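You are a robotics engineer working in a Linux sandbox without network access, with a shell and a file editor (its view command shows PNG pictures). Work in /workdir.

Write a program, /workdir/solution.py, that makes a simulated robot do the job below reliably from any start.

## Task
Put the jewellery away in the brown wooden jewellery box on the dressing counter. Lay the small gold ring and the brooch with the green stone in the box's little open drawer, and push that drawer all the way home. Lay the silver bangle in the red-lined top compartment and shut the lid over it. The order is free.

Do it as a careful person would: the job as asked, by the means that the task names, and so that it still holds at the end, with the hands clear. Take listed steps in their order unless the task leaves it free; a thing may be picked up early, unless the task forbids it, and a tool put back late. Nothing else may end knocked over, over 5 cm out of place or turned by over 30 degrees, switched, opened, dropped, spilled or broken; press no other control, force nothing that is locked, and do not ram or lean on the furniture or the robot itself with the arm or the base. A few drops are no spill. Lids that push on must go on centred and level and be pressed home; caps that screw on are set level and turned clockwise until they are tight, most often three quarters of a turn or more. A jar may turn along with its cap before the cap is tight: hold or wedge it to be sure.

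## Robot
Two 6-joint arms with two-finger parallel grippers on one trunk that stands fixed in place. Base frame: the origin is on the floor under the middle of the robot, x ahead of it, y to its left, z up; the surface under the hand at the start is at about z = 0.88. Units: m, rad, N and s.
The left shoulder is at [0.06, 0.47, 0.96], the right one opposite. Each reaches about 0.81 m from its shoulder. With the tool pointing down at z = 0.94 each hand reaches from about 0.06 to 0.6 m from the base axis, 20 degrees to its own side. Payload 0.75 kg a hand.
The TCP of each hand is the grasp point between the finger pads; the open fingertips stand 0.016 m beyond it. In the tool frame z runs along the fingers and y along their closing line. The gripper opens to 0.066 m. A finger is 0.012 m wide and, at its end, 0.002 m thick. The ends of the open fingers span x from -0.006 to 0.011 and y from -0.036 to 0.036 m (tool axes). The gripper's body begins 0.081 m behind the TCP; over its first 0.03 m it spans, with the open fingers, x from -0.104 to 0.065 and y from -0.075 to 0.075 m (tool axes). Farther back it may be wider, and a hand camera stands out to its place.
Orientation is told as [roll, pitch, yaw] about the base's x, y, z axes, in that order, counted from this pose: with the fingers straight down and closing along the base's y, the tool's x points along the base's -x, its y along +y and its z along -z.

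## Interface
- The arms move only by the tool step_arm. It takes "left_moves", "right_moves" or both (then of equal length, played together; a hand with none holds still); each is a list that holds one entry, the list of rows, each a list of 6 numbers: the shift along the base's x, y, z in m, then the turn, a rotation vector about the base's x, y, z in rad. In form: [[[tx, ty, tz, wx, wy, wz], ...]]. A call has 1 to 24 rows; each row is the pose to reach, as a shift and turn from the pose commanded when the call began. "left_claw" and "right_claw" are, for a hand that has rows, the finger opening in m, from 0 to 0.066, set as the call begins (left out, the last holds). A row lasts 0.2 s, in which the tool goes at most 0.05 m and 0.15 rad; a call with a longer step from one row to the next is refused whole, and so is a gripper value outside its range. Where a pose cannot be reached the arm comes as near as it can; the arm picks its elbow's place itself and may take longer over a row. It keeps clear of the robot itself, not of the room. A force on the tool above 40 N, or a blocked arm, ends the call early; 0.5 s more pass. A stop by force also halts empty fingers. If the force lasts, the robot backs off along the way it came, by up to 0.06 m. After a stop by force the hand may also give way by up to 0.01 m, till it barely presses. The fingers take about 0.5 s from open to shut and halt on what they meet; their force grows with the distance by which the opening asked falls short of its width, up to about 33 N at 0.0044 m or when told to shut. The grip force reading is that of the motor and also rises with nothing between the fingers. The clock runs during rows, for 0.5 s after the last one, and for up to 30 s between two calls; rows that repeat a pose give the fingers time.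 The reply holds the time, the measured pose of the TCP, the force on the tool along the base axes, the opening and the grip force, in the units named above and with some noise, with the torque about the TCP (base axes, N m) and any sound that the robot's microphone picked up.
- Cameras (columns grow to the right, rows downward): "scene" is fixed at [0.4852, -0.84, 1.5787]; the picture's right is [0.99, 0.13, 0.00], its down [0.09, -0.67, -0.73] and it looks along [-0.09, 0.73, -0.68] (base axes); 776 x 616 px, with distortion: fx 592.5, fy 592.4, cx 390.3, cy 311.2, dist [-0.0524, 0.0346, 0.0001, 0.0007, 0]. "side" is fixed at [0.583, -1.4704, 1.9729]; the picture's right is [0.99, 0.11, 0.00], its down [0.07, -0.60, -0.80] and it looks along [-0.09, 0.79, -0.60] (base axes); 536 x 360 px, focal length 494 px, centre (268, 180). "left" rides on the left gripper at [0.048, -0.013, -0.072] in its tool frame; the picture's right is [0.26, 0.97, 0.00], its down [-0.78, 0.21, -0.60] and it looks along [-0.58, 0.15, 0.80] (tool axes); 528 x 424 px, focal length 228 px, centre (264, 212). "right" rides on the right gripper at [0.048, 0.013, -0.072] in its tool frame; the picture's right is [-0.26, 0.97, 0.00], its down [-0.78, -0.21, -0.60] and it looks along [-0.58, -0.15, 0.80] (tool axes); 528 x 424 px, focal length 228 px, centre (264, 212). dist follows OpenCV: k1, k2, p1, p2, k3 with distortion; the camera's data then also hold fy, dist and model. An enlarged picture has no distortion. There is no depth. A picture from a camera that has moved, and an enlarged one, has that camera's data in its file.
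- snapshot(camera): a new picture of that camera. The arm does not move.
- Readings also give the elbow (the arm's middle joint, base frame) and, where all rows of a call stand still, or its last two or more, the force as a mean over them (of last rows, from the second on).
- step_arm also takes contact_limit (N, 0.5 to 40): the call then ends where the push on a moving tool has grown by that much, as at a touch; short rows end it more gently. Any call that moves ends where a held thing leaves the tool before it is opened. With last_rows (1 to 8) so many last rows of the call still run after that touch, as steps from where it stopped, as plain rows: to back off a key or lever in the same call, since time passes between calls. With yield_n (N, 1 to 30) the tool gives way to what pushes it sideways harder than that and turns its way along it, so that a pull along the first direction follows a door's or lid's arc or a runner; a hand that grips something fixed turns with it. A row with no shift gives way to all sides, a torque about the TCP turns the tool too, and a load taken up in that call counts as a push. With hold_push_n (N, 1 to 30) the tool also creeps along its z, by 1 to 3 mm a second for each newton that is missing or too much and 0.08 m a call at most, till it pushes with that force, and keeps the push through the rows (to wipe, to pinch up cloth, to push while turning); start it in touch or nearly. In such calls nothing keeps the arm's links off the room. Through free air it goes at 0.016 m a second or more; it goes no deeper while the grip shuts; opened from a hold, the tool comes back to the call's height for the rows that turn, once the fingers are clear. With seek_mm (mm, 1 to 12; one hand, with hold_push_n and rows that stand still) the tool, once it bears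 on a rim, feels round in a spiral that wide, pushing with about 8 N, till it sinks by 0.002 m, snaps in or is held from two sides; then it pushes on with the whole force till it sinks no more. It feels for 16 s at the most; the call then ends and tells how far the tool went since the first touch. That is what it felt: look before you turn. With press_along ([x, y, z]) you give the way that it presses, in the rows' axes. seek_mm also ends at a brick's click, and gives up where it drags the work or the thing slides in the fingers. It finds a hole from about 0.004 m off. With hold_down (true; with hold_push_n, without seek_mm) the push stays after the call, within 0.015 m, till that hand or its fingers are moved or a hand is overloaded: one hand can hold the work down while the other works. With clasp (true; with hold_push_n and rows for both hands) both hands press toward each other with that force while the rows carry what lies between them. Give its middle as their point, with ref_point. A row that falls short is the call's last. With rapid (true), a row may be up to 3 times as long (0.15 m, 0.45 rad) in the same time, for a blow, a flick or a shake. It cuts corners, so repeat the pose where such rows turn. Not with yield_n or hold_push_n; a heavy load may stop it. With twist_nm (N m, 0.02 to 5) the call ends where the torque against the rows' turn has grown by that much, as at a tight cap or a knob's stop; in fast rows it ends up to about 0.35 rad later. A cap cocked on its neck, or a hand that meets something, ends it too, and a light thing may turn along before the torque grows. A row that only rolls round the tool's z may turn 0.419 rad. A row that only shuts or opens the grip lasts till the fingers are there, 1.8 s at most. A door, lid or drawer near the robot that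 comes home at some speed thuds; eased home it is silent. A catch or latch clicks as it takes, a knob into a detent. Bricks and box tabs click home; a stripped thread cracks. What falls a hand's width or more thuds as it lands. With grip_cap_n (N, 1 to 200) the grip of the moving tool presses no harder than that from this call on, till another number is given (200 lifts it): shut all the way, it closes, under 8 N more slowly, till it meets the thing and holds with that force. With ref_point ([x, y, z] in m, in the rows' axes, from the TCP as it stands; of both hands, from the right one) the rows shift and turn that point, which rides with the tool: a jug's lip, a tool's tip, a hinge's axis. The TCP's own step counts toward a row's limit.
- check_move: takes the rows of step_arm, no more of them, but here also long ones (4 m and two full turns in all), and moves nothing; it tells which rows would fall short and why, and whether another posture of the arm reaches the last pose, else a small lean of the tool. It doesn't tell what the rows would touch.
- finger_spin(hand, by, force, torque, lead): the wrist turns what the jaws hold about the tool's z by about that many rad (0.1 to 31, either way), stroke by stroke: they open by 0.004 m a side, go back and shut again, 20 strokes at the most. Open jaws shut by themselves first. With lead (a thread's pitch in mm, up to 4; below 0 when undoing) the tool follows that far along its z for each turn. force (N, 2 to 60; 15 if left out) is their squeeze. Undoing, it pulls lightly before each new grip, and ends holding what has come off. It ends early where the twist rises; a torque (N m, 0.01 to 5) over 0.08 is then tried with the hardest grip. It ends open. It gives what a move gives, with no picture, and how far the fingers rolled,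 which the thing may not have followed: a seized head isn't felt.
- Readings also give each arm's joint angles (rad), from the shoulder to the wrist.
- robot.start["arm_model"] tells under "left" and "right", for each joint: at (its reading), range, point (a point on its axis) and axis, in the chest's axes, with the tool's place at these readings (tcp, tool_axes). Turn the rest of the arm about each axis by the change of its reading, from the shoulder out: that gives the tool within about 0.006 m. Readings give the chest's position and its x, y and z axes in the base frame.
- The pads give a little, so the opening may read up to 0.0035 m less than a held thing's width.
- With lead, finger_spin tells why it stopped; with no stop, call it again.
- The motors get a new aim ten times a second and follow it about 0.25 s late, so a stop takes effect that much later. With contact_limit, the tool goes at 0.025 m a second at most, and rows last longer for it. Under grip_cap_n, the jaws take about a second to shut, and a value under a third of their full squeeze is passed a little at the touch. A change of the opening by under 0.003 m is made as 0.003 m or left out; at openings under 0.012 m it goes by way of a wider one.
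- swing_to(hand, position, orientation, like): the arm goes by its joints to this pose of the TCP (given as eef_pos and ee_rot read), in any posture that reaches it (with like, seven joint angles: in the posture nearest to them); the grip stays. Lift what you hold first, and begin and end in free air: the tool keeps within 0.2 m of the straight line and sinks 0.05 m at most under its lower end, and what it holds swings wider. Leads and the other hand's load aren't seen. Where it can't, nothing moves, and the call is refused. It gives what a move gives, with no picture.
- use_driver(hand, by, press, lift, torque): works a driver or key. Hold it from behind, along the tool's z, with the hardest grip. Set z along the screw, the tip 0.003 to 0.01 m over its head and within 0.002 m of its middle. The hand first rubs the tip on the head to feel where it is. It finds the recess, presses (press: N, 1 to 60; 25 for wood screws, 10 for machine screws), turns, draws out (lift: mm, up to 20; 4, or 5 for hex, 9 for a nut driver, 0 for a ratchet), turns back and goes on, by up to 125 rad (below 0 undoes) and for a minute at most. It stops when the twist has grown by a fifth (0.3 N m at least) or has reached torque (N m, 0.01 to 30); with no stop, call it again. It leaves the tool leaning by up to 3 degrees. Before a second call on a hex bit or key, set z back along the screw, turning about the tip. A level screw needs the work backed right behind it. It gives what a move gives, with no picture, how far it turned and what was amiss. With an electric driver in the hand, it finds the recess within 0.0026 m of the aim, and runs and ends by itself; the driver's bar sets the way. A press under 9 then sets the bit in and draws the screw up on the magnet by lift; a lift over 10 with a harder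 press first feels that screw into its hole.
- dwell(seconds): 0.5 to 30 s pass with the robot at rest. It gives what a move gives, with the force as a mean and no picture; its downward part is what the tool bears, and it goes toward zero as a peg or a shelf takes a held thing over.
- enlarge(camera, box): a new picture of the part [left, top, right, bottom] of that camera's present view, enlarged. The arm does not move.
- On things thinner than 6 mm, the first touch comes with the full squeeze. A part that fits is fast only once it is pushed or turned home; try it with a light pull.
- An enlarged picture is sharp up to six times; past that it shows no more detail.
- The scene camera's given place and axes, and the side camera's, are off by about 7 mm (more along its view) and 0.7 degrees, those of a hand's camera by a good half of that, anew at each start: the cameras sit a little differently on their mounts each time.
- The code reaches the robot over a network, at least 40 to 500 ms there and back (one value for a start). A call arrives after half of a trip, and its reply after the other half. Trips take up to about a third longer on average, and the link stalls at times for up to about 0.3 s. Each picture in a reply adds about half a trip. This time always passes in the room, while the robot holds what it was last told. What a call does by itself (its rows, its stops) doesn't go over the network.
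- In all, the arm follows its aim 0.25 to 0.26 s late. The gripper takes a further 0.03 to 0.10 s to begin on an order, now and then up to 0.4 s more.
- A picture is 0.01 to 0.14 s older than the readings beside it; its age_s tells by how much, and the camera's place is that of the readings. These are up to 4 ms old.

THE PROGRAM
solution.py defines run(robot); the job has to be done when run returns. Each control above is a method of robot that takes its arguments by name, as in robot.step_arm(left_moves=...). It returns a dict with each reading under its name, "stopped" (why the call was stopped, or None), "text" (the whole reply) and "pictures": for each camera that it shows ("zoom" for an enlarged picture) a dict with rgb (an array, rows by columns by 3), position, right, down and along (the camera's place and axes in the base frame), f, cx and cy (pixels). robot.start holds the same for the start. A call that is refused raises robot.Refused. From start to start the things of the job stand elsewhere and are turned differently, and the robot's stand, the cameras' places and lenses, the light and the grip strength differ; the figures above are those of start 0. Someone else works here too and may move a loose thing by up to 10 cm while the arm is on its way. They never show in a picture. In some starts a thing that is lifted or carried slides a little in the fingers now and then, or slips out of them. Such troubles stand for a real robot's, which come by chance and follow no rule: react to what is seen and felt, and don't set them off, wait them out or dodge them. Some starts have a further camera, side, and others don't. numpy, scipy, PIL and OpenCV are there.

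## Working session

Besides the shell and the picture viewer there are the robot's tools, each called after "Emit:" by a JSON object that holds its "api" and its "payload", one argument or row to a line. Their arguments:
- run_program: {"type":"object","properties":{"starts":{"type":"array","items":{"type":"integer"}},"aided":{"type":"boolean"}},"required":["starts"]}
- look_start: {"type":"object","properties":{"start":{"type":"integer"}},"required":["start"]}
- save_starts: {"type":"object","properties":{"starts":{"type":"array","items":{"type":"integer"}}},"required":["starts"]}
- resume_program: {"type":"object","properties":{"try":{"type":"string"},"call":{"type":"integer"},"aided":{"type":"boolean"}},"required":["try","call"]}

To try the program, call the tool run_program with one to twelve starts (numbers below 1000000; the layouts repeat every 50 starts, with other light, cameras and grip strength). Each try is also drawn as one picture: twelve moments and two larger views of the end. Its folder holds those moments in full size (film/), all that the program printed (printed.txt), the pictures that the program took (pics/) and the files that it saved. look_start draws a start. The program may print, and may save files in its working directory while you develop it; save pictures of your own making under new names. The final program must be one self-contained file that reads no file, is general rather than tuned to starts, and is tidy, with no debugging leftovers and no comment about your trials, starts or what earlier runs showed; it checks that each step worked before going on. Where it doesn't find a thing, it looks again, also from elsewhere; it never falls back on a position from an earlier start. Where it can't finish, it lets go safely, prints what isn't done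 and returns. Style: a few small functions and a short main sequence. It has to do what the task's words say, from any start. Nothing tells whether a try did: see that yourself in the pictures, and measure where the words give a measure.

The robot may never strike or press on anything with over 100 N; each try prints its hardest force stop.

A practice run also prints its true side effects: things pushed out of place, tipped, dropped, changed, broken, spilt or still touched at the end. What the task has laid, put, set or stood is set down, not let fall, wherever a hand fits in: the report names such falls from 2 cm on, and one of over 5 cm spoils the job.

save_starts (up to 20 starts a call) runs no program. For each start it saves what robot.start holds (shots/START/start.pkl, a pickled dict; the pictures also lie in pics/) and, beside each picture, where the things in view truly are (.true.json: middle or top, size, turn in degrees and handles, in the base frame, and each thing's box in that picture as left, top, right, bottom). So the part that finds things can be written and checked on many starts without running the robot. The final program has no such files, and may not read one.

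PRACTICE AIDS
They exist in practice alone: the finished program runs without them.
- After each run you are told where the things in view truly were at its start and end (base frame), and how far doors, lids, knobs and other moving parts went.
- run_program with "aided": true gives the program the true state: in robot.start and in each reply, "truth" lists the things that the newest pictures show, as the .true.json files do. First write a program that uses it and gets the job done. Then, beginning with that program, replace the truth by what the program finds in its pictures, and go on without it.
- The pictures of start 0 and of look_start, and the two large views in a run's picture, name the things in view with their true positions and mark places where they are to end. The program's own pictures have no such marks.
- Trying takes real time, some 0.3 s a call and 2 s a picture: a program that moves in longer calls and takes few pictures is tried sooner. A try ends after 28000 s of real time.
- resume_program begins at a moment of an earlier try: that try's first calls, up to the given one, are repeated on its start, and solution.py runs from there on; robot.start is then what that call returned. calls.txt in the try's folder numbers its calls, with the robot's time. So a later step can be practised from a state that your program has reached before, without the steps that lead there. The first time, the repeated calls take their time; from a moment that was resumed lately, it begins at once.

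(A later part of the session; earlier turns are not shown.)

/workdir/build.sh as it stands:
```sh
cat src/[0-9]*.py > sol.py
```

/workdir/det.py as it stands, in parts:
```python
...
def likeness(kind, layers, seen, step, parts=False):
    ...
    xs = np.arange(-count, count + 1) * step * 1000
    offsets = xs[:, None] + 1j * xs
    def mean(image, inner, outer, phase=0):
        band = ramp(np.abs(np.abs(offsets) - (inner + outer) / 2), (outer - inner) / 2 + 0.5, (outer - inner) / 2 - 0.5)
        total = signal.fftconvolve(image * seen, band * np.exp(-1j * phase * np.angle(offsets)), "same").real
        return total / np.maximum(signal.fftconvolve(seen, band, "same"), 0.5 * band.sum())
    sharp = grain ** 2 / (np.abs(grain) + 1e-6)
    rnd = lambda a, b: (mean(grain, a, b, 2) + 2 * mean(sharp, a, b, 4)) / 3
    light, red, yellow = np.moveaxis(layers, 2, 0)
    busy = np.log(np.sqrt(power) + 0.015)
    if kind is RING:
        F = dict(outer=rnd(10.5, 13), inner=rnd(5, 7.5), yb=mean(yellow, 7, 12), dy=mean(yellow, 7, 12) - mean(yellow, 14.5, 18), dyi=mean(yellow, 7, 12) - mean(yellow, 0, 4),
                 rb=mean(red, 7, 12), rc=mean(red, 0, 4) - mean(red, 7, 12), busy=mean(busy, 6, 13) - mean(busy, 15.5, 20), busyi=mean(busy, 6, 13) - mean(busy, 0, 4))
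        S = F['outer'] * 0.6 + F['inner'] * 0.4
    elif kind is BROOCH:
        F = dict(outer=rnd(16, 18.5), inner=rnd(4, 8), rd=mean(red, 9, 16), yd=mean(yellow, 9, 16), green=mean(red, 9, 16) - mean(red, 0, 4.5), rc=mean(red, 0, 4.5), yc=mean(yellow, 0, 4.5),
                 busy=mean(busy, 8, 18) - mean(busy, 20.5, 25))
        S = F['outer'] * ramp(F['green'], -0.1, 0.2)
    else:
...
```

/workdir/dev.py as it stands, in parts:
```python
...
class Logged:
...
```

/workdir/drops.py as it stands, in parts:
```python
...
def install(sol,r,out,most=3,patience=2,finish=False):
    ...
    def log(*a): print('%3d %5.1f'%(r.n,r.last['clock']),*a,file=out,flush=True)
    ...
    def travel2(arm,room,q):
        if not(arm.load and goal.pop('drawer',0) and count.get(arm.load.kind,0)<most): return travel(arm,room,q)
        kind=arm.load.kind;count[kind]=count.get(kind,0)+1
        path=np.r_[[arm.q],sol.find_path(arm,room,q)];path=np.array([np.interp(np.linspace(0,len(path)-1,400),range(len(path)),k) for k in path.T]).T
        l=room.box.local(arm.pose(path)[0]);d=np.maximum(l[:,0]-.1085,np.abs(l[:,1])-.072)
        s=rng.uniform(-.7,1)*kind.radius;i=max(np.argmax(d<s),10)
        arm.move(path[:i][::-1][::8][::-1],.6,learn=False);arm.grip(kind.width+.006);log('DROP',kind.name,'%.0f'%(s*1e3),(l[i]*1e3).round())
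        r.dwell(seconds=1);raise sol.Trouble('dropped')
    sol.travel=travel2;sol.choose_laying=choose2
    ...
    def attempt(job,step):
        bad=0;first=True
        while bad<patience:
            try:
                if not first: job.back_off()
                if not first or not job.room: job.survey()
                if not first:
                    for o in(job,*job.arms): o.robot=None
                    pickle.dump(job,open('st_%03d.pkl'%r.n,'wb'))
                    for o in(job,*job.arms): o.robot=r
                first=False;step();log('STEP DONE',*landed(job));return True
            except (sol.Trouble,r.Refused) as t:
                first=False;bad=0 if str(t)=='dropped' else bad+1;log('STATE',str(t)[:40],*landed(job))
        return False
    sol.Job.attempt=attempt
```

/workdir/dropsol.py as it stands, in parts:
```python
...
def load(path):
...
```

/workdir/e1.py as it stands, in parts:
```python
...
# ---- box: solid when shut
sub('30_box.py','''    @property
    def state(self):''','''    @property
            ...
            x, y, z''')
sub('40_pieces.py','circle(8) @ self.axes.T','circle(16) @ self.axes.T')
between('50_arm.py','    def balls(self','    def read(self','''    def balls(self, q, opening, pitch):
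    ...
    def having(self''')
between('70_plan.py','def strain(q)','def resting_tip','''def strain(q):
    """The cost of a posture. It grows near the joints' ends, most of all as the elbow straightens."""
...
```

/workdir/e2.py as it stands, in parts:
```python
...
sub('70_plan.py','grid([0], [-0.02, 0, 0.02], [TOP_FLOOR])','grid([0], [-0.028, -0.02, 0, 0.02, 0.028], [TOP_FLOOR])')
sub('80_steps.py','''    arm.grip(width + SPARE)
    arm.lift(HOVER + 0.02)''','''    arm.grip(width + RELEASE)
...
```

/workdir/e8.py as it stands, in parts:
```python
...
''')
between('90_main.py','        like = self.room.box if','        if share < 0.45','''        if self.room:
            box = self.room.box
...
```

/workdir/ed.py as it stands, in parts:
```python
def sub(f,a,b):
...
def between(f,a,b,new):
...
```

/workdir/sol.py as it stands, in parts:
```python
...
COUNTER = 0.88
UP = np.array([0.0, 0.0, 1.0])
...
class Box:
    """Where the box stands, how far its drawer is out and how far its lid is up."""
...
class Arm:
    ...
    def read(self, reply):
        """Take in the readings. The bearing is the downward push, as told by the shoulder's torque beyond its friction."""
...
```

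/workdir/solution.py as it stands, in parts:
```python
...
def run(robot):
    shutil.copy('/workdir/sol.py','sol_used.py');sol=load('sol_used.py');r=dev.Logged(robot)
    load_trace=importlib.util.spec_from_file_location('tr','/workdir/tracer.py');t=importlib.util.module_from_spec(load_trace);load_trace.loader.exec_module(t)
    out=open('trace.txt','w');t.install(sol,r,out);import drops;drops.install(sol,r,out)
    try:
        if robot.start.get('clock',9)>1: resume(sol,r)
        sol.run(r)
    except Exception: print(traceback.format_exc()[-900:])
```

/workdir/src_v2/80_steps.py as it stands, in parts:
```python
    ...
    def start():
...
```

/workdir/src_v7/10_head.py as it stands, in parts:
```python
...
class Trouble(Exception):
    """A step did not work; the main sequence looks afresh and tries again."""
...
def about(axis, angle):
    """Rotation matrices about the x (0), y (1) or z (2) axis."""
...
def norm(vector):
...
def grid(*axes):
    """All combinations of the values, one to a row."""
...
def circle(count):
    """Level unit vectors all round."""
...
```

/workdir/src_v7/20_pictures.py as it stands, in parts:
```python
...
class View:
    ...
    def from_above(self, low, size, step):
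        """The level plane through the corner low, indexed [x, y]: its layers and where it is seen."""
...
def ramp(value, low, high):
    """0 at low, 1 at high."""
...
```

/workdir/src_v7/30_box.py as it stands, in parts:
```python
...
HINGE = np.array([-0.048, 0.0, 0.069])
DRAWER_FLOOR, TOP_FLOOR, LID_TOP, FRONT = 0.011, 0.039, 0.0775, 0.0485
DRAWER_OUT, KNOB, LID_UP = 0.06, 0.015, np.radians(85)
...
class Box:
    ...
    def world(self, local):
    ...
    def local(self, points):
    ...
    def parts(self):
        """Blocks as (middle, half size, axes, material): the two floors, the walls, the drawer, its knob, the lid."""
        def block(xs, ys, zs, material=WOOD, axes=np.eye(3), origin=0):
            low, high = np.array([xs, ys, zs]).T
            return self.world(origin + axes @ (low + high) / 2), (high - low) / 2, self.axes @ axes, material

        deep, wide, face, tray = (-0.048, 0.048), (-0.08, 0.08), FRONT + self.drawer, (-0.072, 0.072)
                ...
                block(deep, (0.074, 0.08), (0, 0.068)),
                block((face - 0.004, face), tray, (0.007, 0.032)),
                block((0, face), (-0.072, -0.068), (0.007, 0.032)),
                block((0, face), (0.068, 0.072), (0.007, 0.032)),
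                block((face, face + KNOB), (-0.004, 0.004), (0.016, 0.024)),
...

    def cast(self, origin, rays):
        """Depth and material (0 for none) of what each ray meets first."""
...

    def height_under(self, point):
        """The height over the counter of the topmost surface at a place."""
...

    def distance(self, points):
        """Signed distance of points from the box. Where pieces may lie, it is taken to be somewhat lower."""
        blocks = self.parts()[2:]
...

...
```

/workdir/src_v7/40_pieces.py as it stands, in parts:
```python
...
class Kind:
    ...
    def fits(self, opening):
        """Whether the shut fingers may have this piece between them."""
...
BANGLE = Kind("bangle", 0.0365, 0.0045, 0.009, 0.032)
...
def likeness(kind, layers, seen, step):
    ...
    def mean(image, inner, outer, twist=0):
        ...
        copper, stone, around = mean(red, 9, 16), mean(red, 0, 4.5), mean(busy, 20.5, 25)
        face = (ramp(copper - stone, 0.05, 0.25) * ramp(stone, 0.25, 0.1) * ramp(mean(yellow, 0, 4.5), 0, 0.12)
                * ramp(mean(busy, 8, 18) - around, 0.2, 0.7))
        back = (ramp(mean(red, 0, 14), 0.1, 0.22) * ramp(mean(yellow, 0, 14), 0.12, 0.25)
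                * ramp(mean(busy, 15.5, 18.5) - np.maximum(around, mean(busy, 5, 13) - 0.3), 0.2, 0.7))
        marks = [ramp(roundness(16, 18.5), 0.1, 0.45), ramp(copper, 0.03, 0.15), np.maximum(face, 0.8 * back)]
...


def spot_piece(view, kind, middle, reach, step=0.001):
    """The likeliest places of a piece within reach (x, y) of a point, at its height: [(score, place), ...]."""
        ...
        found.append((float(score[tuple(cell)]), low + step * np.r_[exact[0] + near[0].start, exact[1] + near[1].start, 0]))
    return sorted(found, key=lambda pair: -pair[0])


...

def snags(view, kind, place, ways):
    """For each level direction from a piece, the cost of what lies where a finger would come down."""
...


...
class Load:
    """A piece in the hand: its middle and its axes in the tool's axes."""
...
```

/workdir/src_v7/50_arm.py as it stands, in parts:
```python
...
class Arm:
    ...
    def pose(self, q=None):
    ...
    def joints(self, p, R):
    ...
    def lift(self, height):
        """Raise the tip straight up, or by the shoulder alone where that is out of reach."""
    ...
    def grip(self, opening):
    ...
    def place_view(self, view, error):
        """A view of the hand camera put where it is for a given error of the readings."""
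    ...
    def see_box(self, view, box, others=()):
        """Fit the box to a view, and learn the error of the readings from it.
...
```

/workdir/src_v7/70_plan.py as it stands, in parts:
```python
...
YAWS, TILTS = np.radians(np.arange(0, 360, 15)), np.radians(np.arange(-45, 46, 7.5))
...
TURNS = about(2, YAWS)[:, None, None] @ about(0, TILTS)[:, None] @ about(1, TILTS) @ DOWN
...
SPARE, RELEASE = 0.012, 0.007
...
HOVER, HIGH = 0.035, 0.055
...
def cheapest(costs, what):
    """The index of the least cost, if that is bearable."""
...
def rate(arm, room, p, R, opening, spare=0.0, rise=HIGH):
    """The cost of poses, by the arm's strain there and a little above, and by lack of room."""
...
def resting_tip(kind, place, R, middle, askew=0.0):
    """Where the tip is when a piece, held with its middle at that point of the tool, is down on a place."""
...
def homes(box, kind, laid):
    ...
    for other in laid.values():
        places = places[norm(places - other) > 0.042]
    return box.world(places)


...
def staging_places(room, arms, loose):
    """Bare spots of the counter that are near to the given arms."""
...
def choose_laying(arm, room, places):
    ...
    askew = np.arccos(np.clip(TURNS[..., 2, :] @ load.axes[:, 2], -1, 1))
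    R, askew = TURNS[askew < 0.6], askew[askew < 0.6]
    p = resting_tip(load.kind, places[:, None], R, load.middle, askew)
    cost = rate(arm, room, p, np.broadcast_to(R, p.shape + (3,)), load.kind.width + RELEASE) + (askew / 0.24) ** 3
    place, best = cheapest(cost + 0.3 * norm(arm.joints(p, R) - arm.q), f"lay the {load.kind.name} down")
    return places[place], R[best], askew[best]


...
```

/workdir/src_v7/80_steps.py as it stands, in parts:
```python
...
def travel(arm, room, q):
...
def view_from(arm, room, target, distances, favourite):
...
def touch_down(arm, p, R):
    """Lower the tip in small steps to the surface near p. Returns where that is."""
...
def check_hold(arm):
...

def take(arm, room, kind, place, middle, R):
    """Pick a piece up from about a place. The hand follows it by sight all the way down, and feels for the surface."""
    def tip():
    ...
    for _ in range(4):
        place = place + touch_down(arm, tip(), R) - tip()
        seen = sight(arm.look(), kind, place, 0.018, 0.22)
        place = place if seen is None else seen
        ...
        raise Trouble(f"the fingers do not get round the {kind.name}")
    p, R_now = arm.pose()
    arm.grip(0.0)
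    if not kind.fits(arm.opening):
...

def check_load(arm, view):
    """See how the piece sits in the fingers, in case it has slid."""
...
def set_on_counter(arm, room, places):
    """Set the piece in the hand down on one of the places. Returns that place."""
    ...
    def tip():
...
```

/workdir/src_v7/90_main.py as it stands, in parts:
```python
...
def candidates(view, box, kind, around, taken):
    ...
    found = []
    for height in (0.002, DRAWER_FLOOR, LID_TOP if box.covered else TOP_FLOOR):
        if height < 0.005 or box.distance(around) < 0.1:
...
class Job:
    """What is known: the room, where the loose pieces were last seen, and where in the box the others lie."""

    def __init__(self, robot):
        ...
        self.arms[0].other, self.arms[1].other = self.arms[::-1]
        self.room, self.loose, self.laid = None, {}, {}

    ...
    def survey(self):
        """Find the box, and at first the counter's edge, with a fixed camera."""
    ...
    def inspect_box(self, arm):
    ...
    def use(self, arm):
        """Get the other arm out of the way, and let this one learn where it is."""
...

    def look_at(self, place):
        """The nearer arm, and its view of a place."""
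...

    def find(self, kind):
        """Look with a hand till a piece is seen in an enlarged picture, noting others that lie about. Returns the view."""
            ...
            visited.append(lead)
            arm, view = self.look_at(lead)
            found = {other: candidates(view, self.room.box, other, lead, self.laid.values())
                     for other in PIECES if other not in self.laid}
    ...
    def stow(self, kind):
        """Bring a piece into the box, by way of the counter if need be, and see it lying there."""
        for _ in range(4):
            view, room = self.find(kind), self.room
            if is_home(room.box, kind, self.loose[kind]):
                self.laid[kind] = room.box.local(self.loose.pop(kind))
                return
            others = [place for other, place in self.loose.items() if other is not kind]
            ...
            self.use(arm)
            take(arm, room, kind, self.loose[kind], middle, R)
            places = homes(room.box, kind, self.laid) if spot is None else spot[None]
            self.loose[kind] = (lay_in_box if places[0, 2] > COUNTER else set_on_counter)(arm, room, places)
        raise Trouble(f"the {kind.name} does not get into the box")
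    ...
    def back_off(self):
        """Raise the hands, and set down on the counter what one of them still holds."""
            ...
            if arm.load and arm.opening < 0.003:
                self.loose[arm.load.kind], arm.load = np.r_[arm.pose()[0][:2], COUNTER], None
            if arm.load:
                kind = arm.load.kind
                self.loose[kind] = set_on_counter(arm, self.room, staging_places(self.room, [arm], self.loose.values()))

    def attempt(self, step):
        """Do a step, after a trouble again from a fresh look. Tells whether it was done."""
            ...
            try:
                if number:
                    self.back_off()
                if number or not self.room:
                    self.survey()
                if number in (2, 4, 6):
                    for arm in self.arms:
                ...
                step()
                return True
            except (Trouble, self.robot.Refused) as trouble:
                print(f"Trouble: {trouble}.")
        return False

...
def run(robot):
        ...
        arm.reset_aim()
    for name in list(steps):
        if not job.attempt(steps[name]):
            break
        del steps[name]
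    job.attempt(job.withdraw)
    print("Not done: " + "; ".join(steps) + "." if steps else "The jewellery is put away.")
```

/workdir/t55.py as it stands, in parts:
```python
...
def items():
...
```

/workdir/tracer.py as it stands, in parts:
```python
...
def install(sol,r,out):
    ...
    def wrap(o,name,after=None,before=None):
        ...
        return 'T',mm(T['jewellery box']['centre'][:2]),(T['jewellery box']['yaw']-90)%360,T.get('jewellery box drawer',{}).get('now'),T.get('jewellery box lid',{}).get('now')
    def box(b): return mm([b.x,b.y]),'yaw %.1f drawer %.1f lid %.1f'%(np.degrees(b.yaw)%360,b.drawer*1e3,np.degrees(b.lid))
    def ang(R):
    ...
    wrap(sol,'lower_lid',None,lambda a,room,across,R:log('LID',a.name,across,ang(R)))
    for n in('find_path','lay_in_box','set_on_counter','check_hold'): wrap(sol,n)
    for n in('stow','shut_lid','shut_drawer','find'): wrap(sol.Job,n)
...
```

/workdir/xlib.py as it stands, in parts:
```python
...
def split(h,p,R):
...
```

View /workdir/v/a.png

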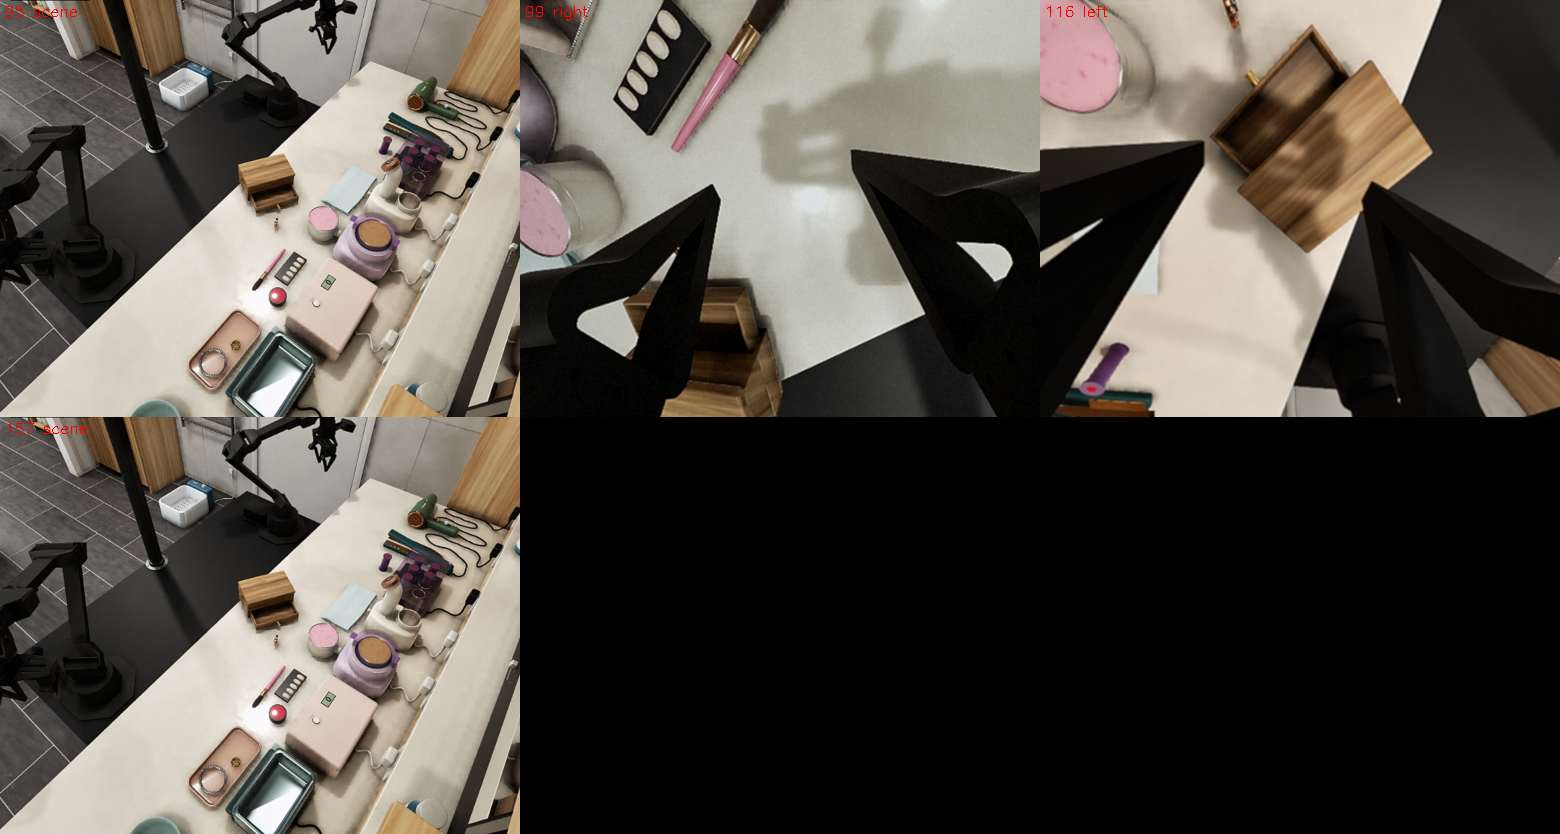

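```bash
cd /workdir; grep -h -c '' /dev/null; for f in runs/0[12]*/trace.txt; do grep -n -E 'TROUBLE.*(stopped|not in the hand)' $f | grep -v -E 'force|blocked' | sed "s|^|${f:5:12} |" | cut -c1-190; done; ls runs/0[12]*/trace.txt | wc -l
```

```text
0
011_start1/t 133:124 188.0 TROUBLE in send the left arm was stopped: stopped in row 14 (left hand): the held thing left the tool; the commanded pose is now the measured one
011_start29/ 196:185 277.2 TROUBLE in send the right arm was stopped: stopped in row 24 (right hand): the held thing left the tool; the commanded pose is now the measured one
012_start1/t 116:106 160.6 TROUBLE in send the right arm was stopped: stopped in row 8 (right hand): the held thing left the tool; the commanded pose is now the measured one
012_start38/ 179:165 273.3 TROUBLE in send the right arm was stopped: stopped in row 23 (right hand): the held thing left the tool; the commanded pose is now the measured one
019_start34/ 188:172 263.4 TROUBLE in send the right arm was stopped: stopped in row 23 (right hand): the held thing left the tool; the commanded pose is now the measured one
020_start20/ 286:226 368.8 TROUBLE in send the left arm was stopped: stopped in row 15 (left hand): the held thing left the tool; the commanded pose is now the measured one
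021_start39/ 100: 84 139.0 TROUBLE in send the right arm was stopped: stopped in row 18 (right hand): the held thing left the tool; the commanded pose is now the measured one
75
```

```bash
cd /workdir; cat ed.py
python - <<'E'
from ed import *
# --- box
sub('30_box.py','DRAWER_FLOOR, TOP_FLOOR, LID_TOP, FRONT = 0.011, 0.039, 0.0775, 0.0485','DRAWER_FLOOR, DRAWER_RIM, TOP_FLOOR, LID_TOP, FRONT = 0.011, 0.032, 0.039, 0.0775, 0.0485')
sub('30_box.py','''tray, (0.007, 0.032)),
                block((0, face), (-0.072, -0.068), (0.007, 0.032)),
                block((0, face), (0.068, 0.072), (0.007, 0.032)),''','''tray, (0.007, DRAWER_RIM)),
                block((0, face), (-0.072, -0.068), (0.007, DRAWER_RIM)),
                block((0, face), (0.068, 0.072), (0.007, DRAWER_RIM)),''')
between('30_box.py','    def height_under(self, point):','    def distance(self, points):','''    def height_under(self, middle, radius):
        """The height over the counter of the topmost surface under a level circle."""
        origins = np.r_[middle[:2], COUNTER + 0.085] + radius * circle(32)
        return max(0.085 - self.cast(origins, np.tile(-UP, (32, 1)))[0].min(), 0.0)

''')
# --- pieces
sub('40_pieces.py','''        back = (ramp(mean(red, 0, 14), 0.1, 0.22) * ramp(mean(yellow, 0, 14), 0.12, 0.25)
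''','''        back = (ramp(mean(red, 0, 14), 0.1, 0.22) * np.maximum(ramp(mean(yellow, 0, 14), 0.12, 0.25), dark)
''')
sub('40_pieces.py','''        face = (ramp(copper''','''        dark = ramp(mean(light, 20.5, 25) - mean(light, 0, 14), 0.5, 0.8)
        face = (ramp(copper''')
sub('40_pieces.py','''def snags(''','''def spot_on_edge(view, room, kind, around):
    """Seek a piece on the bare counter by its coloured outline from above, which is oval where it leans or stands.

    Returns its middle and its axes, of which y is level and z faces away from the box; or None.
    """
    step, low, box = 0.001, np.r_[around[:2] - 0.11, COUNTER + 0.8 * kind.radius], room.box
    layers, seen = view.from_above(low, (0.22, 0.22), step)
    cells = low + step * grid(*map(range, seen.shape), [0])
    bare = (box.cast(view.p, cells - view.p)[1] == 0) & (np.abs(cells[:, 0] - room.front - 0.15) < 0.15)
    bare = ndimage.binary_erosion(seen & bare.reshape(seen.shape), iterations=2)
    coloured = ndimage.binary_closing(bare & (layers[..., 1] + layers[..., 2] > 0.25), iterations=2)
    blobs, count = ndimage.label(ndimage.binary_opening(coloured))
    for number in range(count):
        points = cells[blobs.ravel() == number + 1]
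        axes = np.linalg.eigh(np.cov(points.T))[1][:, 1:]
        least, most = (points @ axes).min(0), (points @ axes).max(0)
        width, length = most - least
        if abs(length / kind.width - 1) < 0.2 and width > 0.004:
            tilt = np.arccos(np.clip((width - 0.004) / (length - 0.004), 0, 1))
            ray = axes @ (least + most) / 2 + low[2] * UP - view.p
            middle = view.p + ray * (COUNTER + max(kind.radius * np.sin(tilt), kind.half) - view.p[2]) / ray[2]
            out = max(axes[:, 0], -axes[:, 0], key=lambda way: box.distance(middle + 0.01 * way))
            return middle, about(2, np.arctan2(out[1], out[0])) @ about(1, tilt)
    return None


def snags(''')
# --- plan
sub('70_plan.py','''        places = places[norm(places - other) > 0.042]
''','''        places = places[norm(places - other) > min(0.042, norm(places - other).max() - 0.001)]
''')
sub('70_plan.py','''    R, askew = TURNS[askew < 0.6], askew[askew < 0.6]
    p = resting_tip(load.kind, places[:, None], R, load.middle, askew)
    cost = rate(arm, room, p, np.broadcast_to(R, p.shape + (3,)), load.kind.width + RELEASE) + (askew / 0.24) ** 3
''','''    needless = askew - askew.min()
    R, askew, needless = (values[needless < 0.6] for values in (TURNS, askew, needless))
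    p = resting_tip(load.kind, places[:, None], R, load.middle, askew)
    cost = rate(arm, room, p, np.broadcast_to(R, p.shape + (3,)), load.kind.width + RELEASE) + (needless / 0.24) ** 3
''')
# --- steps
sub('80_steps.py','''        place = place + touch_down(arm, tip(), R) - tip()
''','''        if abs(place[2] - COUNTER - DRAWER_RIM) < 0.001:
            arm.go(tip() - 0.002 * UP, R, 0.002)
        else:
            place = place + touch_down(arm, tip(), R) - tip()
''')
between('80_steps.py','''    p, R_now = arm.pose()
    arm.grip(0.0)''','def check_load(','''    pick_up(arm, kind, place + kind.half * UP, np.eye(3), middle[1])
    arm.misses.clear()


def take_on_edge(arm, room, kind, middle, axes):
    """Pick up a piece that leans or stands on its edge, across its level diameter."""
    flip, pitch, aside = grid([0, np.pi], TILTS, [0, 0.002, 0.004]).T
    heading = about(2, np.arctan2(-axes[0, 1], axes[1, 1]))
    R = heading @ about(2, flip) @ about(1, pitch) @ DOWN
    p = middle + 0.007 * R[..., 2] + aside[:, None] * heading[:, 0]
    best = cheapest(rate(arm, room, p, R, kind.width + SPARE) + (pitch / 0.5) ** 2 + 1000 * aside, f"take the {kind.name}")
    p, R = p[best], R[best]
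    arm.grip(kind.width + SPARE)
    travel(arm, room, arm.joints(p + HOVER * UP, R))
    for height in (0.025, 0.012, 0):
        arm.go(p + height * UP, R, 0.002)
    pick_up(arm, kind, middle, axes, 0)


''')
sub('80_steps.py','''def take(arm, room, kind, place, middle, R):''','''def pick_up(arm, kind, middle, axes, aside):
    """Shut the fingers on a piece that lies at a pose and lift it. Its middle comes to be so far aside of them."""
    p, R = arm.pose()
    arm.grip(0.0)
    if not kind.fits(arm.opening):
        arm.grip(kind.width + SPARE)
        raise Trouble(f"the fingers missed the {kind.name}")
    arm.load = Load(kind, (middle - p) @ R * [1, 0, 1] + [0, aside, 0], R.T @ axes)
    arm.lift(HOVER)
    check_hold(arm)


def take(arm, room, kind, place, middle, R):''')
# --- main
between('90_main.py','    for height in (0.002, DRAWER_FLOOR,','    return sorted(found','''    for height in (0.002, DRAWER_FLOOR, DRAWER_RIM, LID_TOP if box.covered else TOP_FLOOR):
        if height < 0.005 or box.distance(around) < 0.1:
            for score, spot in spot_piece(view, kind, np.r_[around[:2], COUNTER + height + kind.half], (0.13, 0.13)):
                rests = abs(box.height_under(spot, kind.radius - 0.004) - height) < 0.004
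                if rests and all(norm(spot - box.world(other)) > 0.02 for other in taken):
                    found.append((score, spot - kind.half * UP))
''')
E
sed -n '/^def candidates/,/^class Job/p' src/90_main.py
```

```text
def sub(f,a,b):
    s=open('src/'+f).read();assert s.count(a)==1,(f,a,s.count(a));open('src/'+f,'w').write(s.replace(a,b))
def between(f,a,b,new):
    s=open('src/'+f).read();i=s.index(a);j=s.index(b,i);open('src/'+f,'w').write(s[:i]+new+s[j:])
def candidates(view, box, kind, around, taken):
    """Where a piece may lie near a point, on the counter or in or on the box: [(score, place), ...], best first."""
    found = []
    for height in (0.002, DRAWER_FLOOR, DRAWER_RIM, LID_TOP if box.covered else TOP_FLOOR):
        if height < 0.005 or box.distance(around) < 0.1:
            for score, spot in spot_piece(view, kind, np.r_[around[:2], COUNTER + height + kind.half], (0.13, 0.13)):
                rests = abs(box.height_under(spot, kind.radius - 0.004) - height) < 0.004
                if rests and all(norm(spot - box.world(other)) > 0.02 for other in taken):
                    found.append((score, spot - kind.half * UP))
    return sorted(found, key=lambda pair: -pair[0])


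class Job:
```

```bash
cd /workdir; python - <<'E'
from ed import *
sub('40_pieces.py','''    coloured = ndimage.binary_closing(bare & (layers[..., 1] + layers[..., 2] > 0.25), iterations=2)
''','''    light, red, yellow = np.moveaxis(layers, 2, 0)
    coloured = ndimage.binary_closing(bare & ((red + yellow > 0.25) | (light < 4)), iterations=2)
''')
sub('90_main.py','''found.append((score, spot - kind.half * UP))''','''found.append((score * (0.6 if height == DRAWER_RIM else 1), spot - kind.half * UP))''')
sub('90_main.py','''    """What is known: the room, where the loose pieces were last seen, and where in the box the others lie."""''',
'''    """What is known: the room, where loose pieces were last seen, where any fell, and where in the box the others lie."""''')
sub('90_main.py','self.room, self.loose, self.laid = None, {}, {}','self.room, self.loose, self.fallen, self.laid, self.upset = None, {}, {}, {}, False')
between('90_main.py','    def look_at(self, place):','    def find(self','''    def arm_for(self, place):
        """The arm that is nearer to a place, ready for use."""
        arm = min(self.arms, key=lambda arm: norm(arm.base - place) + 0.15 * arm.parked)
        self.use(arm)
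        return arm

    def look_at(self, arm, place):
        if norm(self.room.box.local(place)[:2] - [0.03, 0]) < 0.09:
            return self.inspect_box(arm)
        toward = (arm.base - place) * [0.5, 0.5, 0] + UP
        return view_from(arm, self.room, place, (0.2, 0.26, 0.34), toward / norm(toward))

    def look_down(self, arm, place):
        view = view_from(arm, self.room, place, (0.2, 0.26), UP)
        if self.room.box.distance(place) < 0.06:
            with suppress(Trouble):
                self.room.box = arm.see_box(view, self.room.box)
        return arm.place_view(view, arm.error)

    def set_aside(self, arm):
        kind = arm.load.kind
        others = [place for other, place in self.loose.items() if other is not kind]
        self.loose[kind] = set_on_counter(arm, self.room, staging_places(self.room, [arm], others))

    def lay_flat(self, kind):
        """Look straight down round the place where a piece fell. If it leans or stands there, set it down flat."""
        for place in self.fallen[kind] + 0.08 * np.r_[[0 * UP], circle(5)]:
            arm = self.arm_for(place)
            for _ in range(2):
                found = spot_on_edge(self.look_down(arm, place), self.room, kind, place)
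                if not found:
                    break
                place, axes = found
            else:
                self.loose[kind] = place
                if axes[2, 2] < 0.82:
                    take_on_edge(arm, self.room, kind, place, axes)
                    self.set_aside(arm)
                    self.fallen[kind] = self.loose[kind]
                return

''')
sub('90_main.py','''            arm, view = self.look_at(lead)
''','''            arm = self.arm_for(lead)
            view = self.look_at(arm, lead)
''')
sub('90_main.py','''        for _ in range(4):
            view, room = self.find(kind), self.room
''','''        for _ in range(4):
            if kind in self.fallen and kind is not BANGLE:
                self.lay_flat(kind)
            view, room = self.find(kind), self.room
''')
sub('90_main.py','''            take(arm, room, kind, self.loose[kind], middle, R)
''','''            take(arm, room, kind, self.loose[kind], middle, R)
            self.fallen.pop(kind, None)
''')
sub('90_main.py','''                self.loose[arm.load.kind], arm.load = np.r_[arm.pose()[0][:2], COUNTER], None
            if arm.load:
                kind = arm.load.kind
                self.loose[kind] = set_on_counter(arm, self.room, staging_places(self.room, [arm], self.loose.values()))
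''','''                self.loose[arm.load.kind] = self.fallen[arm.load.kind] = np.r_[arm.pose()[0][:2], COUNTER]
                arm.load = None
            if arm.load:
                self.set_aside(arm)
''')
sub('90_main.py','''                if number:
                    self.back_off()
                if number or not self.room:
                    self.survey()
''','''                if self.upset:
                    self.back_off()
                if self.upset or not self.room:
                    self.survey()
''')
sub('90_main.py','''                step()
                return True
            except (Trouble, self.robot.Refused) as trouble:
''','''                step()
                self.upset = False
                return True
            except (Trouble, self.robot.Refused) as trouble:
                self.upset = True
''')
sub('90_main.py','''    for name in list(steps):
        if not job.attempt(steps[name]):
            break
        del steps[name]
    job.attempt(job.withdraw)
    print("Not done: " + "; ".join(steps) + "." if steps else "The jewellery is put away.")''','''    undone = [name for name, step in steps.items() if not job.attempt(step)]
    job.attempt(job.withdraw)
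    print("Not done: " + "; ".join(undone) + "." if undone else "The jewellery is put away.")''')
E
sh build.sh; python -c "import sol"; sed -n '78,100p' runs/021_start39/calls.txt; sed -n '168,178p' runs/019_start34/calls.txt; grep -v ' mv ' runs/021_start39/trace.txt | awk '$1>=61 && $1<=100' | cut -c1-170;  grep -v ' mv ' runs/019_start34/trace.txt | awk '$1>=165 && $1<=185' | cut -c1-170
```

```text
78 128.2 s step_arm
79 129.1 s step_arm
80 129.9 s step_arm
81 129.9 s snapshot
82 131.8 s step_arm
83 133.2 s step_arm
84 139.0 s step_arm
85 139.8 s swing_to
86 141.1 s step_arm
87 145.3 s step_arm
88 145.4 s snapshot
89 159.1 s step_arm
90 160.6 s step_arm
91 160.6 s snapshot
92 168.1 s enlarge
93 173.6 s step_arm
94 175.2 s step_arm
95 175.3 s snapshot
96 176.3 s swing_to
97 177.5 s step_arm
98 181.7 s step_arm
99 181.8 s snapshot
100 194.9 s step_arm
168 254.1 s step_arm
169 254.3 s snapshot
170 255.6 s step_arm
171 257.1 s step_arm
172 263.4 s step_arm
173 264.3 s swing_to
174 265.6 s step_arm
175 271.1 s step_arm
176 273.1 s step_arm
177 273.3 s snapshot
178 284.1 s step_arm
 61  95.5   see_box r [0.94, 0.72, 0.11, 0.88, 0.2, 0.88, 0.19, 0.61, 0.23, 0.94, 0.29] dtip [ 1.2 -0.3 -1.3] [307.2  71.9] yaw 298.6 drawer 59.9 lid 0.0 T [294.  83.] 29
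 64 104.8   cand brooch [(0.99, [506, -319, 882])] T [ 500. -302.  887.]
 64 104.8   cand ring [(0.97, [528, -358, 882]), (0.12, [510, -324, 882])] T [ 523. -341.  887.]
 65 104.8   sight brooch [-0.4  0.1  0. ] [(1.0, [505, -319, 885])] T [ 500. -302.  887.] tilt 0 
 65 104.8   height 7.1 -> 3.7 moved [-1.5  0.1 -3.4]
 65 104.8   sight brooch [0.9 0.8 0. ] [(1.0, [503, -319, 885])] T [ 500. -302.  887.] tilt 0 
 65 104.8 TAKE right brooch [ 502.9 -318.9  882. ] 0.0 (yaw -120 roll 0 pitch 7)
 69 120.7   sight brooch [0.8 1.1 0. ] [(0.91, [504, -318, 885])] T [ 500. -302.  887.] tilt 0 
 69 120.7   height 0.9 -> 0.2 moved [ 0.  -0.1 -0.7]
 69 120.7   sight brooch [0.2 0.5 0. ] [(0.97, [504, -318, 885])] T [ 500. -302.  887.] tilt 0 
 71 122.0   sight brooch [0.  0.2 0. ] [(0.97, [504, -317, 885])] T [ 500. -302.  887.] tilt 0 
 71 122.0   height -1.7 -> -0.4 moved [0.3 0.2 1.3]
 71 122.0   sight brooch [0.4 1.2 0. ] [(0.91, [504, -318, 885])] T [ 500. -302.  887.] tilt 0 
 80 129.9   touch off 0.7
 81 129.9   sight brooch [0.1 0.4 0. ] [(0.91, [504, -317, 886])] T [ 500. -302.  887.] tilt 0 
 82 131.8     grip 0.0336 20.4
 83 133.2 took [-1.9  0.  -2.6] 0.0336
 83 133.2 LAY right [319.   -8.2 891. ] local [ 76. -28.  11.] (yaw -60 roll 0 pitch 15) askew 7
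 84 139.0 TROUBLE in send the right arm was stopped: stopped in row 18 (right hand): the held thing left the tool; the commanded pose is now the measured one
 88 145.3 survey [307.9  72.4] yaw 299.1 drawer 59.3 lid 0.0 [0.9, 0.04, 0.77, 0.01, 0.17, 0.03, 0.68, 0.01, 0.18, 0.03, 0.7, 0.03, 0.17, 0.03, 0.71, 0.04, 0.2, 0.03, 0.9
 91 160.6   see_box r [0.86, 0.67, 0.12, 0.86, 0.22, 0.82, 0.17, 0.58, 0.18, 0.86, 0.25] dtip [0.8 0.6 1. ] [307.7  72.3] yaw 298.6 drawer 60.0 lid 0.0 T [294.  83.] 299.
 91 160.6   cand brooch [(0.42, [358, -49, 882]), (0.08, [284, -2, 891])] T [343. -36. 894.]
 91 160.6   cand ring [(0.29, [362, -53, 882]), (0.05, [280, -7, 891])] T [ 528. -344.  887.]
 92 160.6   sight brooch [-0.1 -0.6  0. ] [(0.48, [358, -49, 885])] T [343. -36. 894.] tilt 46 
 92 160.6   height 7.1 -> 4.4 moved [-0.5 -0.4 -2.7]
 92 160.6   sight brooch [-0.7 -4.7  0. ] [(0.5, [357, -50, 885])] T [343. -36. 894.] tilt 46 
 92 160.6 TAKE right brooch [357.2 -49.5 882. ] 0.0 (yaw -60 roll 0 pitch 8)
 95 175.2   sight brooch None [(0.05, [357, -56, 885])] T [343. -36. 894.] tilt 46 
 95 175.2 TROUBLE in take the brooch is not where it was
 99 181.7 survey [307.9  72.4] yaw 299.1 drawer 59.3 lid 0.0 [0.91, 0.04, 0.77, 0.03, 0.17, 0.03, 0.69, 0.01, 0.19, 0.03, 0.71, 0.03, 0.19, 0.03, 0.71, 0.03, 0.21, 0.03, 
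168 254.1   touch off 4.9
169 254.1   sight ring [ 1.8 -0.8  0. ] [(0.98, [531, -396, 890])] T [ 527. -396.  887.] tilt 0 
170 255.6     grip 0.0223 32.9
171 257.1 took [-1.4  0.  -1.4] 0.0221
171 257.1   cost lay the ring down 3.8
171 257.1 LAY right [323.7 126.3 891. ] local [ 75.1 -20.   11. ] (yaw -165 roll -15 pitch 22) askew 15
172 263.4 TROUBLE in send the right arm was stopped: stopped in row 23 (right hand): the held thing left the tool; the commanded pose is now the measured one
177 273.1 survey [400.6 109.6] yaw 182.8 drawer 58.2 lid 0.0 [0.89, 0.9, 0.75, 0.75, 0.27, 0.24, 0.7, 0.7, 0.31, 0.24, 0.65, 0.65, 0.32, 0.25, 0.6, 0.61, 0.36, 0.36, 0.89
180 285.2   cand ring [(0.07, [350, 172, 958])] T [317.  25. 892.]
181 285.2   sight ring None [] T [317.  25. 892.] tilt 90 
```

```bash
cd /workdir; cat > devsol.py <<'E'
import sys,shutil,importlib.util,pickle,glob; sys.path.insert(0,'/workdir')
import dev,traceback,numpy as np
def load(path):
    sp=importlib.util.spec_from_file_location('sol',path);m=importlib.util.module_from_spec(sp);sys.modules['sol']=m;sp.loader.exec_module(m);return m
def resume(sol,r):
    """resume.txt, first line: RUN FILE [ARM KIND | fell KIND x y]. The Job is loaded; it starts as after a trouble"""
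    run,f,*more=open('/workdir/resume.txt').readline().split()
    job=pickle.load(open(f'/workdir/runs/{run}/{f}.pkl','rb'))
    K={k.name:k for k in sol.PIECES}
    job.loose={K[k.name]:v for k,v in job.loose.items()};job.laid={K[k.name]:v for k,v in job.laid.items()}
    job.fallen={K[k.name]:v for k,v in getattr(job,'fallen',{}).items()};job.upset=True
    for o in(job,*job.arms): o.robot=r
    for a in job.arms: a.read(r.start);a.aim=a.reading;a.load=None
    if more and more[0]=='fell': job.fallen[K[more[1]]]=job.loose[K[more[1]]]=job.room.box.world([float(more[2])/1e3,float(more[3])/1e3,0])
    elif more: [a for a in job.arms if a.name==more[0]][0].load=sol.Load(K[more[1]],np.zeros(3),np.eye(3))
    stow=sol.Job.stow;sol.Job.stow=lambda j,k:k in j.laid or stow(j,k)
    sol.Job.__new__=lambda c,*a:job;sol.Job.__init__=lambda *a:None
DROPS=None
def run(robot):
    shutil.copy('/workdir/sol.py','sol_used.py');sol=load('sol_used.py');r=dev.Logged(robot)
    load_trace=importlib.util.spec_from_file_location('tr','/workdir/tracer.py');t=importlib.util.module_from_spec(load_trace);load_trace.loader.exec_module(t)
    out=open('trace.txt','w');t.install(sol,r,out)
    if DROPS is not None:
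        import drops;drops.install(sol,r,out,**DROPS)
    try:
        if robot.start.get('clock',9)>1: resume(sol,r)
        sol.run(r)
    except Exception: print(traceback.format_exc()[-900:])
E
python - <<'E'
s=open('tracer.py').read()
s=s.replace("    for n in('find_path',","""    wrap(sol,'spot_on_edge',lambda v,view,room,kind,around:log('  edge',kind.name,'at',mm(room.box.local(around)[:2]),'cam',mm(room.box.local(view.p)),v and (mm(room.box.local(v[0])),'tilt %.0f facing %.0f'%(np.degrees(np.arccos(v[1][2,2])),np.degrees(np.arctan2(v[1][1,2],v[1][0,2])-room.box.yaw)%360)),*trl(kind.name)))
    wrap(sol,'take_on_edge',lambda v,a,*x:log('took on edge',mm(a.load.middle),a.opening))
    for n in('find_path',""")
s=s.replace("    def box(b):","""    def trl(name):
        T=r.truth
        if name not in T or 'jewellery box' not in T: return ''
        b=T['jewellery box'];return 'T',mm(sol.Box(*b['centre'][:2],np.radians(b['yaw']-90)).local(np.array(T[name]['centre']))),T[name].get('tilt'),T[name].get('yaw')
    def box(b):""")
open('tracer.py','w').write(s)
s=open('drops.py').read()
s=s.replace("r.dwell(seconds=1);raise","r.dwell(seconds=1);arm.grip(0.);raise")
s=s.replace("bad=0;first=True","bad=0;first=not job.upset")
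s=s.replace("first=False;step();","first=False;step();job.upset=False;")
s=s.replace("        return False\n","        job.upset=True;return False\n")
open('drops.py','w').write(s)
E
sed 's/^DROPS=None/DROPS=dict(most=0,patience=3)/' devsol.py > solution.py; echo "021_start39 ck_061 right brooch" > resume.txt
```

```text
(no output)
```

Emit:
{"api": "resume_program", "payload": {
  "try": "021_start39",
  "call": 84,
  "aided": true
}}

```text
start 39: the program ran to its end; ended at 248 s after 75 calls; force stops 0; side effects: brooch was let fall 4 cm into its place; picture: runs/023_start39/film.png
truly, at the start (base frame, m): ring middle [0.525, -0.345, 0.887], turned 180.0 degrees; jewel box drawer top [0.325, 0.027, 0.891], turned 29.0 degrees; brooch middle [0.502, -0.307, 0.887], turned -160.0 degrees; jewellery box drawer middle [0.325, 0.026, 0.895], slid to 0.06 (shut 0.0, open 0.06); bangle middle [0.51, -0.41, 0.888], turned 180.0 degrees; jewel box top [0.294, 0.083, 0.919], turned 29.0 degrees; jewellery box lid middle [0.271, 0.125, 1.0], turned to 85.0 degrees (shut 0.0, open 85.0); gel brush middle [0.472, -0.13, 0.888], turned -178.0 degrees; heated roller middle [0.52, 0.51, 0.91], turned 180.0 degrees; nail gel pot middle [0.54, -0.185, 0.891], turned 180.0 degrees; nail tip card middle [0.518, -0.09, 0.885], turned -90.0 degrees; jewellery box middle [0.294, 0.083, 0.914], turned 29.0 degrees; heated roller set switch middle [0.574, 0.501, 0.9], slid to -0.0 (shut 0.0, open 0.012); nail lamp button middle [0.64, -0.17, 0.969], slid to -0.0 (shut 0.0, open 0.003); heated roller middle [0.623, 0.465, 0.95], turned 180.0 degrees; trinket dish middle [0.51, -0.365, 0.887], turned -90.0 degrees
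truly, at the end (base frame, m): ring middle [0.528, -0.344, 0.887], turned 178.0 degrees; jewel box drawer top [0.325, 0.027, 0.891], turned 29.0 degrees; brooch middle [0.343, -0.036, 0.894], turned -64.0 degrees; jewellery box drawer middle [0.325, 0.027, 0.895], slid to 0.0596 (shut 0.0, open 0.06); bangle middle [0.293, 0.084, 0.923], turned -109.0 degrees; jewel box top [0.294, 0.083, 0.919], turned 29.0 degrees; jewellery box lid middle [0.295, 0.08, 0.953], turned to -0.0 degrees (shut 0.0, open 85.0); rinse bowl middle [0.518, -0.595, 0.91], turned 180.0 degrees; heated roller middle [0.52, 0.51, 0.91], turned 180.0 degrees; trinket dish middle [0.512, -0.363, 0.887], turned -92.0 degrees; heated roller set switch middle [0.574, 0.501, 0.9], slid to -0.0 (shut 0.0, open 0.012); straightener arm middle [0.585, 0.64, 0.926], turned to -0.0 degrees (shut 0.0, open 8.0); ultrasonic start button middle [0.583, -0.385, 0.918], slid to -0.0 (shut 0.0, open 0.003); heated roller middle [0.623, 0.517, 0.95], turned 180.0 degrees; hair dryer filter grille middle [0.51, 0.812, 0.924], turned to -0.0 degrees (shut 0.0, open 110.0)
truly, parts that move: jewellery box drawer slides from 0 (shut) to 60 (open) mm: 60 at the start, 59.6 to 60 on the way, 59.6 at the end; jewellery box lid turns from 0 (shut) to 85 (open) degrees: 85 at the start, -0 to 85 on the way, -0 at the end; heated roller set switch slides from 0 (shut) to 12 (open) mm: -0 at the start, -0 to -0 on the way, -0 at the end; nail lamp button slides from 0 (shut) to 3 (open) mm: -0 at the start, -0 to -0 on the way, -0 at the end; heated roller set lid turns from 0 (shut) to 95 (open) degrees: -0 at the start, -0 to -0 on the way, -0 at the end; straightener arm turns from 0 (shut) to 8 (open) degrees: -0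 at the start, -0 to -0 on the way, -0 at the end; wax warmer dial turns from 0 (shut) to 120 (open) degrees: 0 at the start, 0 to 0 on the way, 0 at the end; wax warmer lid turns from 0 (shut) to 105 (open) degrees: -0 at the start, -0 to -0 on the way, -0 at the end
Not done: lay the bangle in the top; shut the lid; lay the brooch in the drawer; lay the ring in the drawer; shut the drawer.
```

```bash
cd /workdir; grep -v ' mv ' runs/023_start39/trace.txt | cut -c1-190 | head -30; cat runs/023_start39/printed.txt
```

```text
  7 150.8 TROUBLE in survey the box is not to be seen
  7 150.8 STATE the box is not to be seen ('ring', [487, -2, 7], 0) ('brooch', [128, -15, 14], 46)
 11 156.7 TROUBLE in survey the box is not to be seen
 11 156.7 STATE the box is not to be seen ('ring', [487, -2, 7], 0) ('brooch', [128, -15, 14], 46)
 15 162.4 TROUBLE in survey the box is not to be seen
 15 162.4 STATE the box is not to be seen ('ring', [487, -2, 7], 0) ('brooch', [128, -15, 14], 46)
 19 168.2 TROUBLE in survey the box is not to be seen
 19 168.2 STATE the box is not to be seen ('ring', [487, -2, 7], 0) ('brooch', [128, -15, 14], 46)
 23 173.9 TROUBLE in survey the box is not to be seen
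 23 173.9 STATE the box is not to be seen ('ring', [487, -2, 7], 0) ('brooch', [128, -15, 14], 46)
 27 179.6 TROUBLE in survey the box is not to be seen
 27 179.6 STATE the box is not to be seen ('ring', [487, -2, 7], 0) ('brooch', [128, -15, 14], 46)
 31 185.4 TROUBLE in survey the box is not to be seen
 31 185.4 STATE the box is not to be seen ('ring', [487, -2, 7], 0) ('brooch', [128, -15, 14], 46)
 35 191.1 TROUBLE in survey the box is not to be seen
 35 191.1 STATE the box is not to be seen ('ring', [487, -2, 7], 0) ('brooch', [128, -15, 14], 46)
 39 196.8 TROUBLE in survey the box is not to be seen
 39 196.8 STATE the box is not to be seen ('ring', [487, -2, 7], 0) ('brooch', [128, -15, 14], 46)
 43 202.4 TROUBLE in survey the box is not to be seen
 43 202.4 STATE the box is not to be seen ('ring', [487, -2, 7], 0) ('brooch', [128, -15, 14], 46)
 47 208.4 TROUBLE in survey the box is not to be seen
 47 208.4 STATE the box is not to be seen ('ring', [487, -2, 7], 0) ('brooch', [128, -15, 14], 46)
 51 214.1 TROUBLE in survey the box is not to be seen
 51 214.1 STATE the box is not to be seen ('ring', [487, -2, 7], 0) ('brooch', [128, -15, 14], 46)
 55 219.8 TROUBLE in survey the box is not to be seen
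 55 219.8 STATE the box is not to be seen ('ring', [487, -2, 7], 0) ('brooch', [128, -15, 14], 46)
 59 225.4 TROUBLE in survey the box is not to be seen
 59 225.4 STATE the box is not to be seen ('ring', [487, -2, 7], 0) ('brooch', [128, -15, 14], 46)
 63 231.1 TROUBLE in survey the box is not to be seen
 63 231.1 STATE the box is not to be seen ('ring', [487, -2, 7], 0) ('brooch', [128, -15, 14], 46)
Not done: lay the bangle in the top; shut the lid; lay the brooch in the drawer; lay the ring in the drawer; shut the drawer.
```

```bash
cd /workdir; python - <<'E'
s=open('devsol.py').read()
s=s.replace("    K={k.name","    r.start=dict(r.start,pictures={'scene':None})\n    K={k.name")
open('devsol.py','w').write(s)
E
sed 's/^DROPS=None/DROPS=dict(most=0,patience=3)/' devsol.py > solution.py; grep -v ' mv ' runs/020_start20/trace.txt | awk '$1>=222 && $1<=240' | cut -c1-170; grep ' mv ' runs/020_start20/trace.txt | awk '$1>=222 && $1<=230' | cut -c1-170
```

```text
222 360.5   touch off 0.9
223 360.5   sight ring [ 0.5 -0.2  0. ] [(0.98, [388, 30, 886])] T [394.  44. 883.] tilt 0 
224 361.8     grip 0.0222 20.8
225 363.2 took [-1.3  0.  -2.2] 0.0222
225 363.2 LAY left [329.6 159.9 891. ] local [ 75.6 -10.   11. ] (yaw 15 roll 0 pitch -15) askew 9
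226 368.8 TROUBLE in send the left arm was stopped: stopped in row 15 (left hand): the held thing left the tool; the commanded pose is now the measured one
230 373.9 survey [403.4 178.3] yaw 201.5 drawer 58.9 lid 0.0 [0.94, 0.94, 0.75, 0.75, 0.19, 0.16, 0.69, 0.69, 0.22, 0.16, 0.69, 0.69, 0.26, 0.18, 0.72, 0.72, 0.31, 0.2, 0
233 386.3   see_box l [0.69, 0.61, 0.06, 0.48, 0.07, 0.5, 0.09, 0.53, 0.13, 0.69, 0.22, 0.78, 0.6, 0.1, 0.45, 0.11, 0.44, 0.11, 0.56, 0.12, 0.78, 0.12] dtip [-0.9 -4.5  7
236 398.7   see_box l [0.69, 0.58, 0.05, 0.48, 0.07, 0.52, 0.1, 0.51, 0.13, 0.69, 0.22, 0.75, 0.58, 0.1, 0.56, 0.09, 0.57, 0.09, 0.7, 0.09, 0.75, 0.09] dtip [-0.5 -1.1 -0
236 398.7   cand ring [(0.5, [331, 155, 891])] T [342. 168. 894.]
237 398.7   sight ring [0.1 0.1 0. ] [(0.99, [331, 155, 894])] T [342. 168. 894.] tilt 180 
237 398.7   height 2.9 -> 1.9 moved [-0.1  0.2 -1. ]
237 398.7   sight ring [0.3 0.4 0. ] [(0.99, [331, 155, 894])] T [342. 168. 894.] tilt 180 
240 410.6   see_box l [0.72, 0.61, 0.06, 0.52, 0.07, 0.58, 0.1, 0.54, 0.12, 0.71, 0.22] dtip [ 0.1 -0.7  0.4] [403.6 178.6] yaw 201.2 drawer 60.0 lid 0.1 T [412. 192.] 20
222 360.5     mv l 1 tip [387.5  29.2 883.7] e [-0.2  0.1  0.1] F [ 12. -17.  10.] bear 3.4 bend 0.78
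225 363.2     mv l 1 tip [384.8  30.6 919.3] e [-0.6  0.4  0.7] F [ 0.  1. -9.] bear -16.8 bend 0.72
228 370.9     mv l 1 tip [326.2 162.4 994.1] e [-1.3  1.2  4.9] F [ 1. -1. -9.] bear -19.6 bend 1.51
229 373.9     mv l 36 tip [ 150.2  571.5 1088.9] e [-0.6 -3.1  3. ] F [4. 5. 7.] bear -24.6 bend 1.86
```

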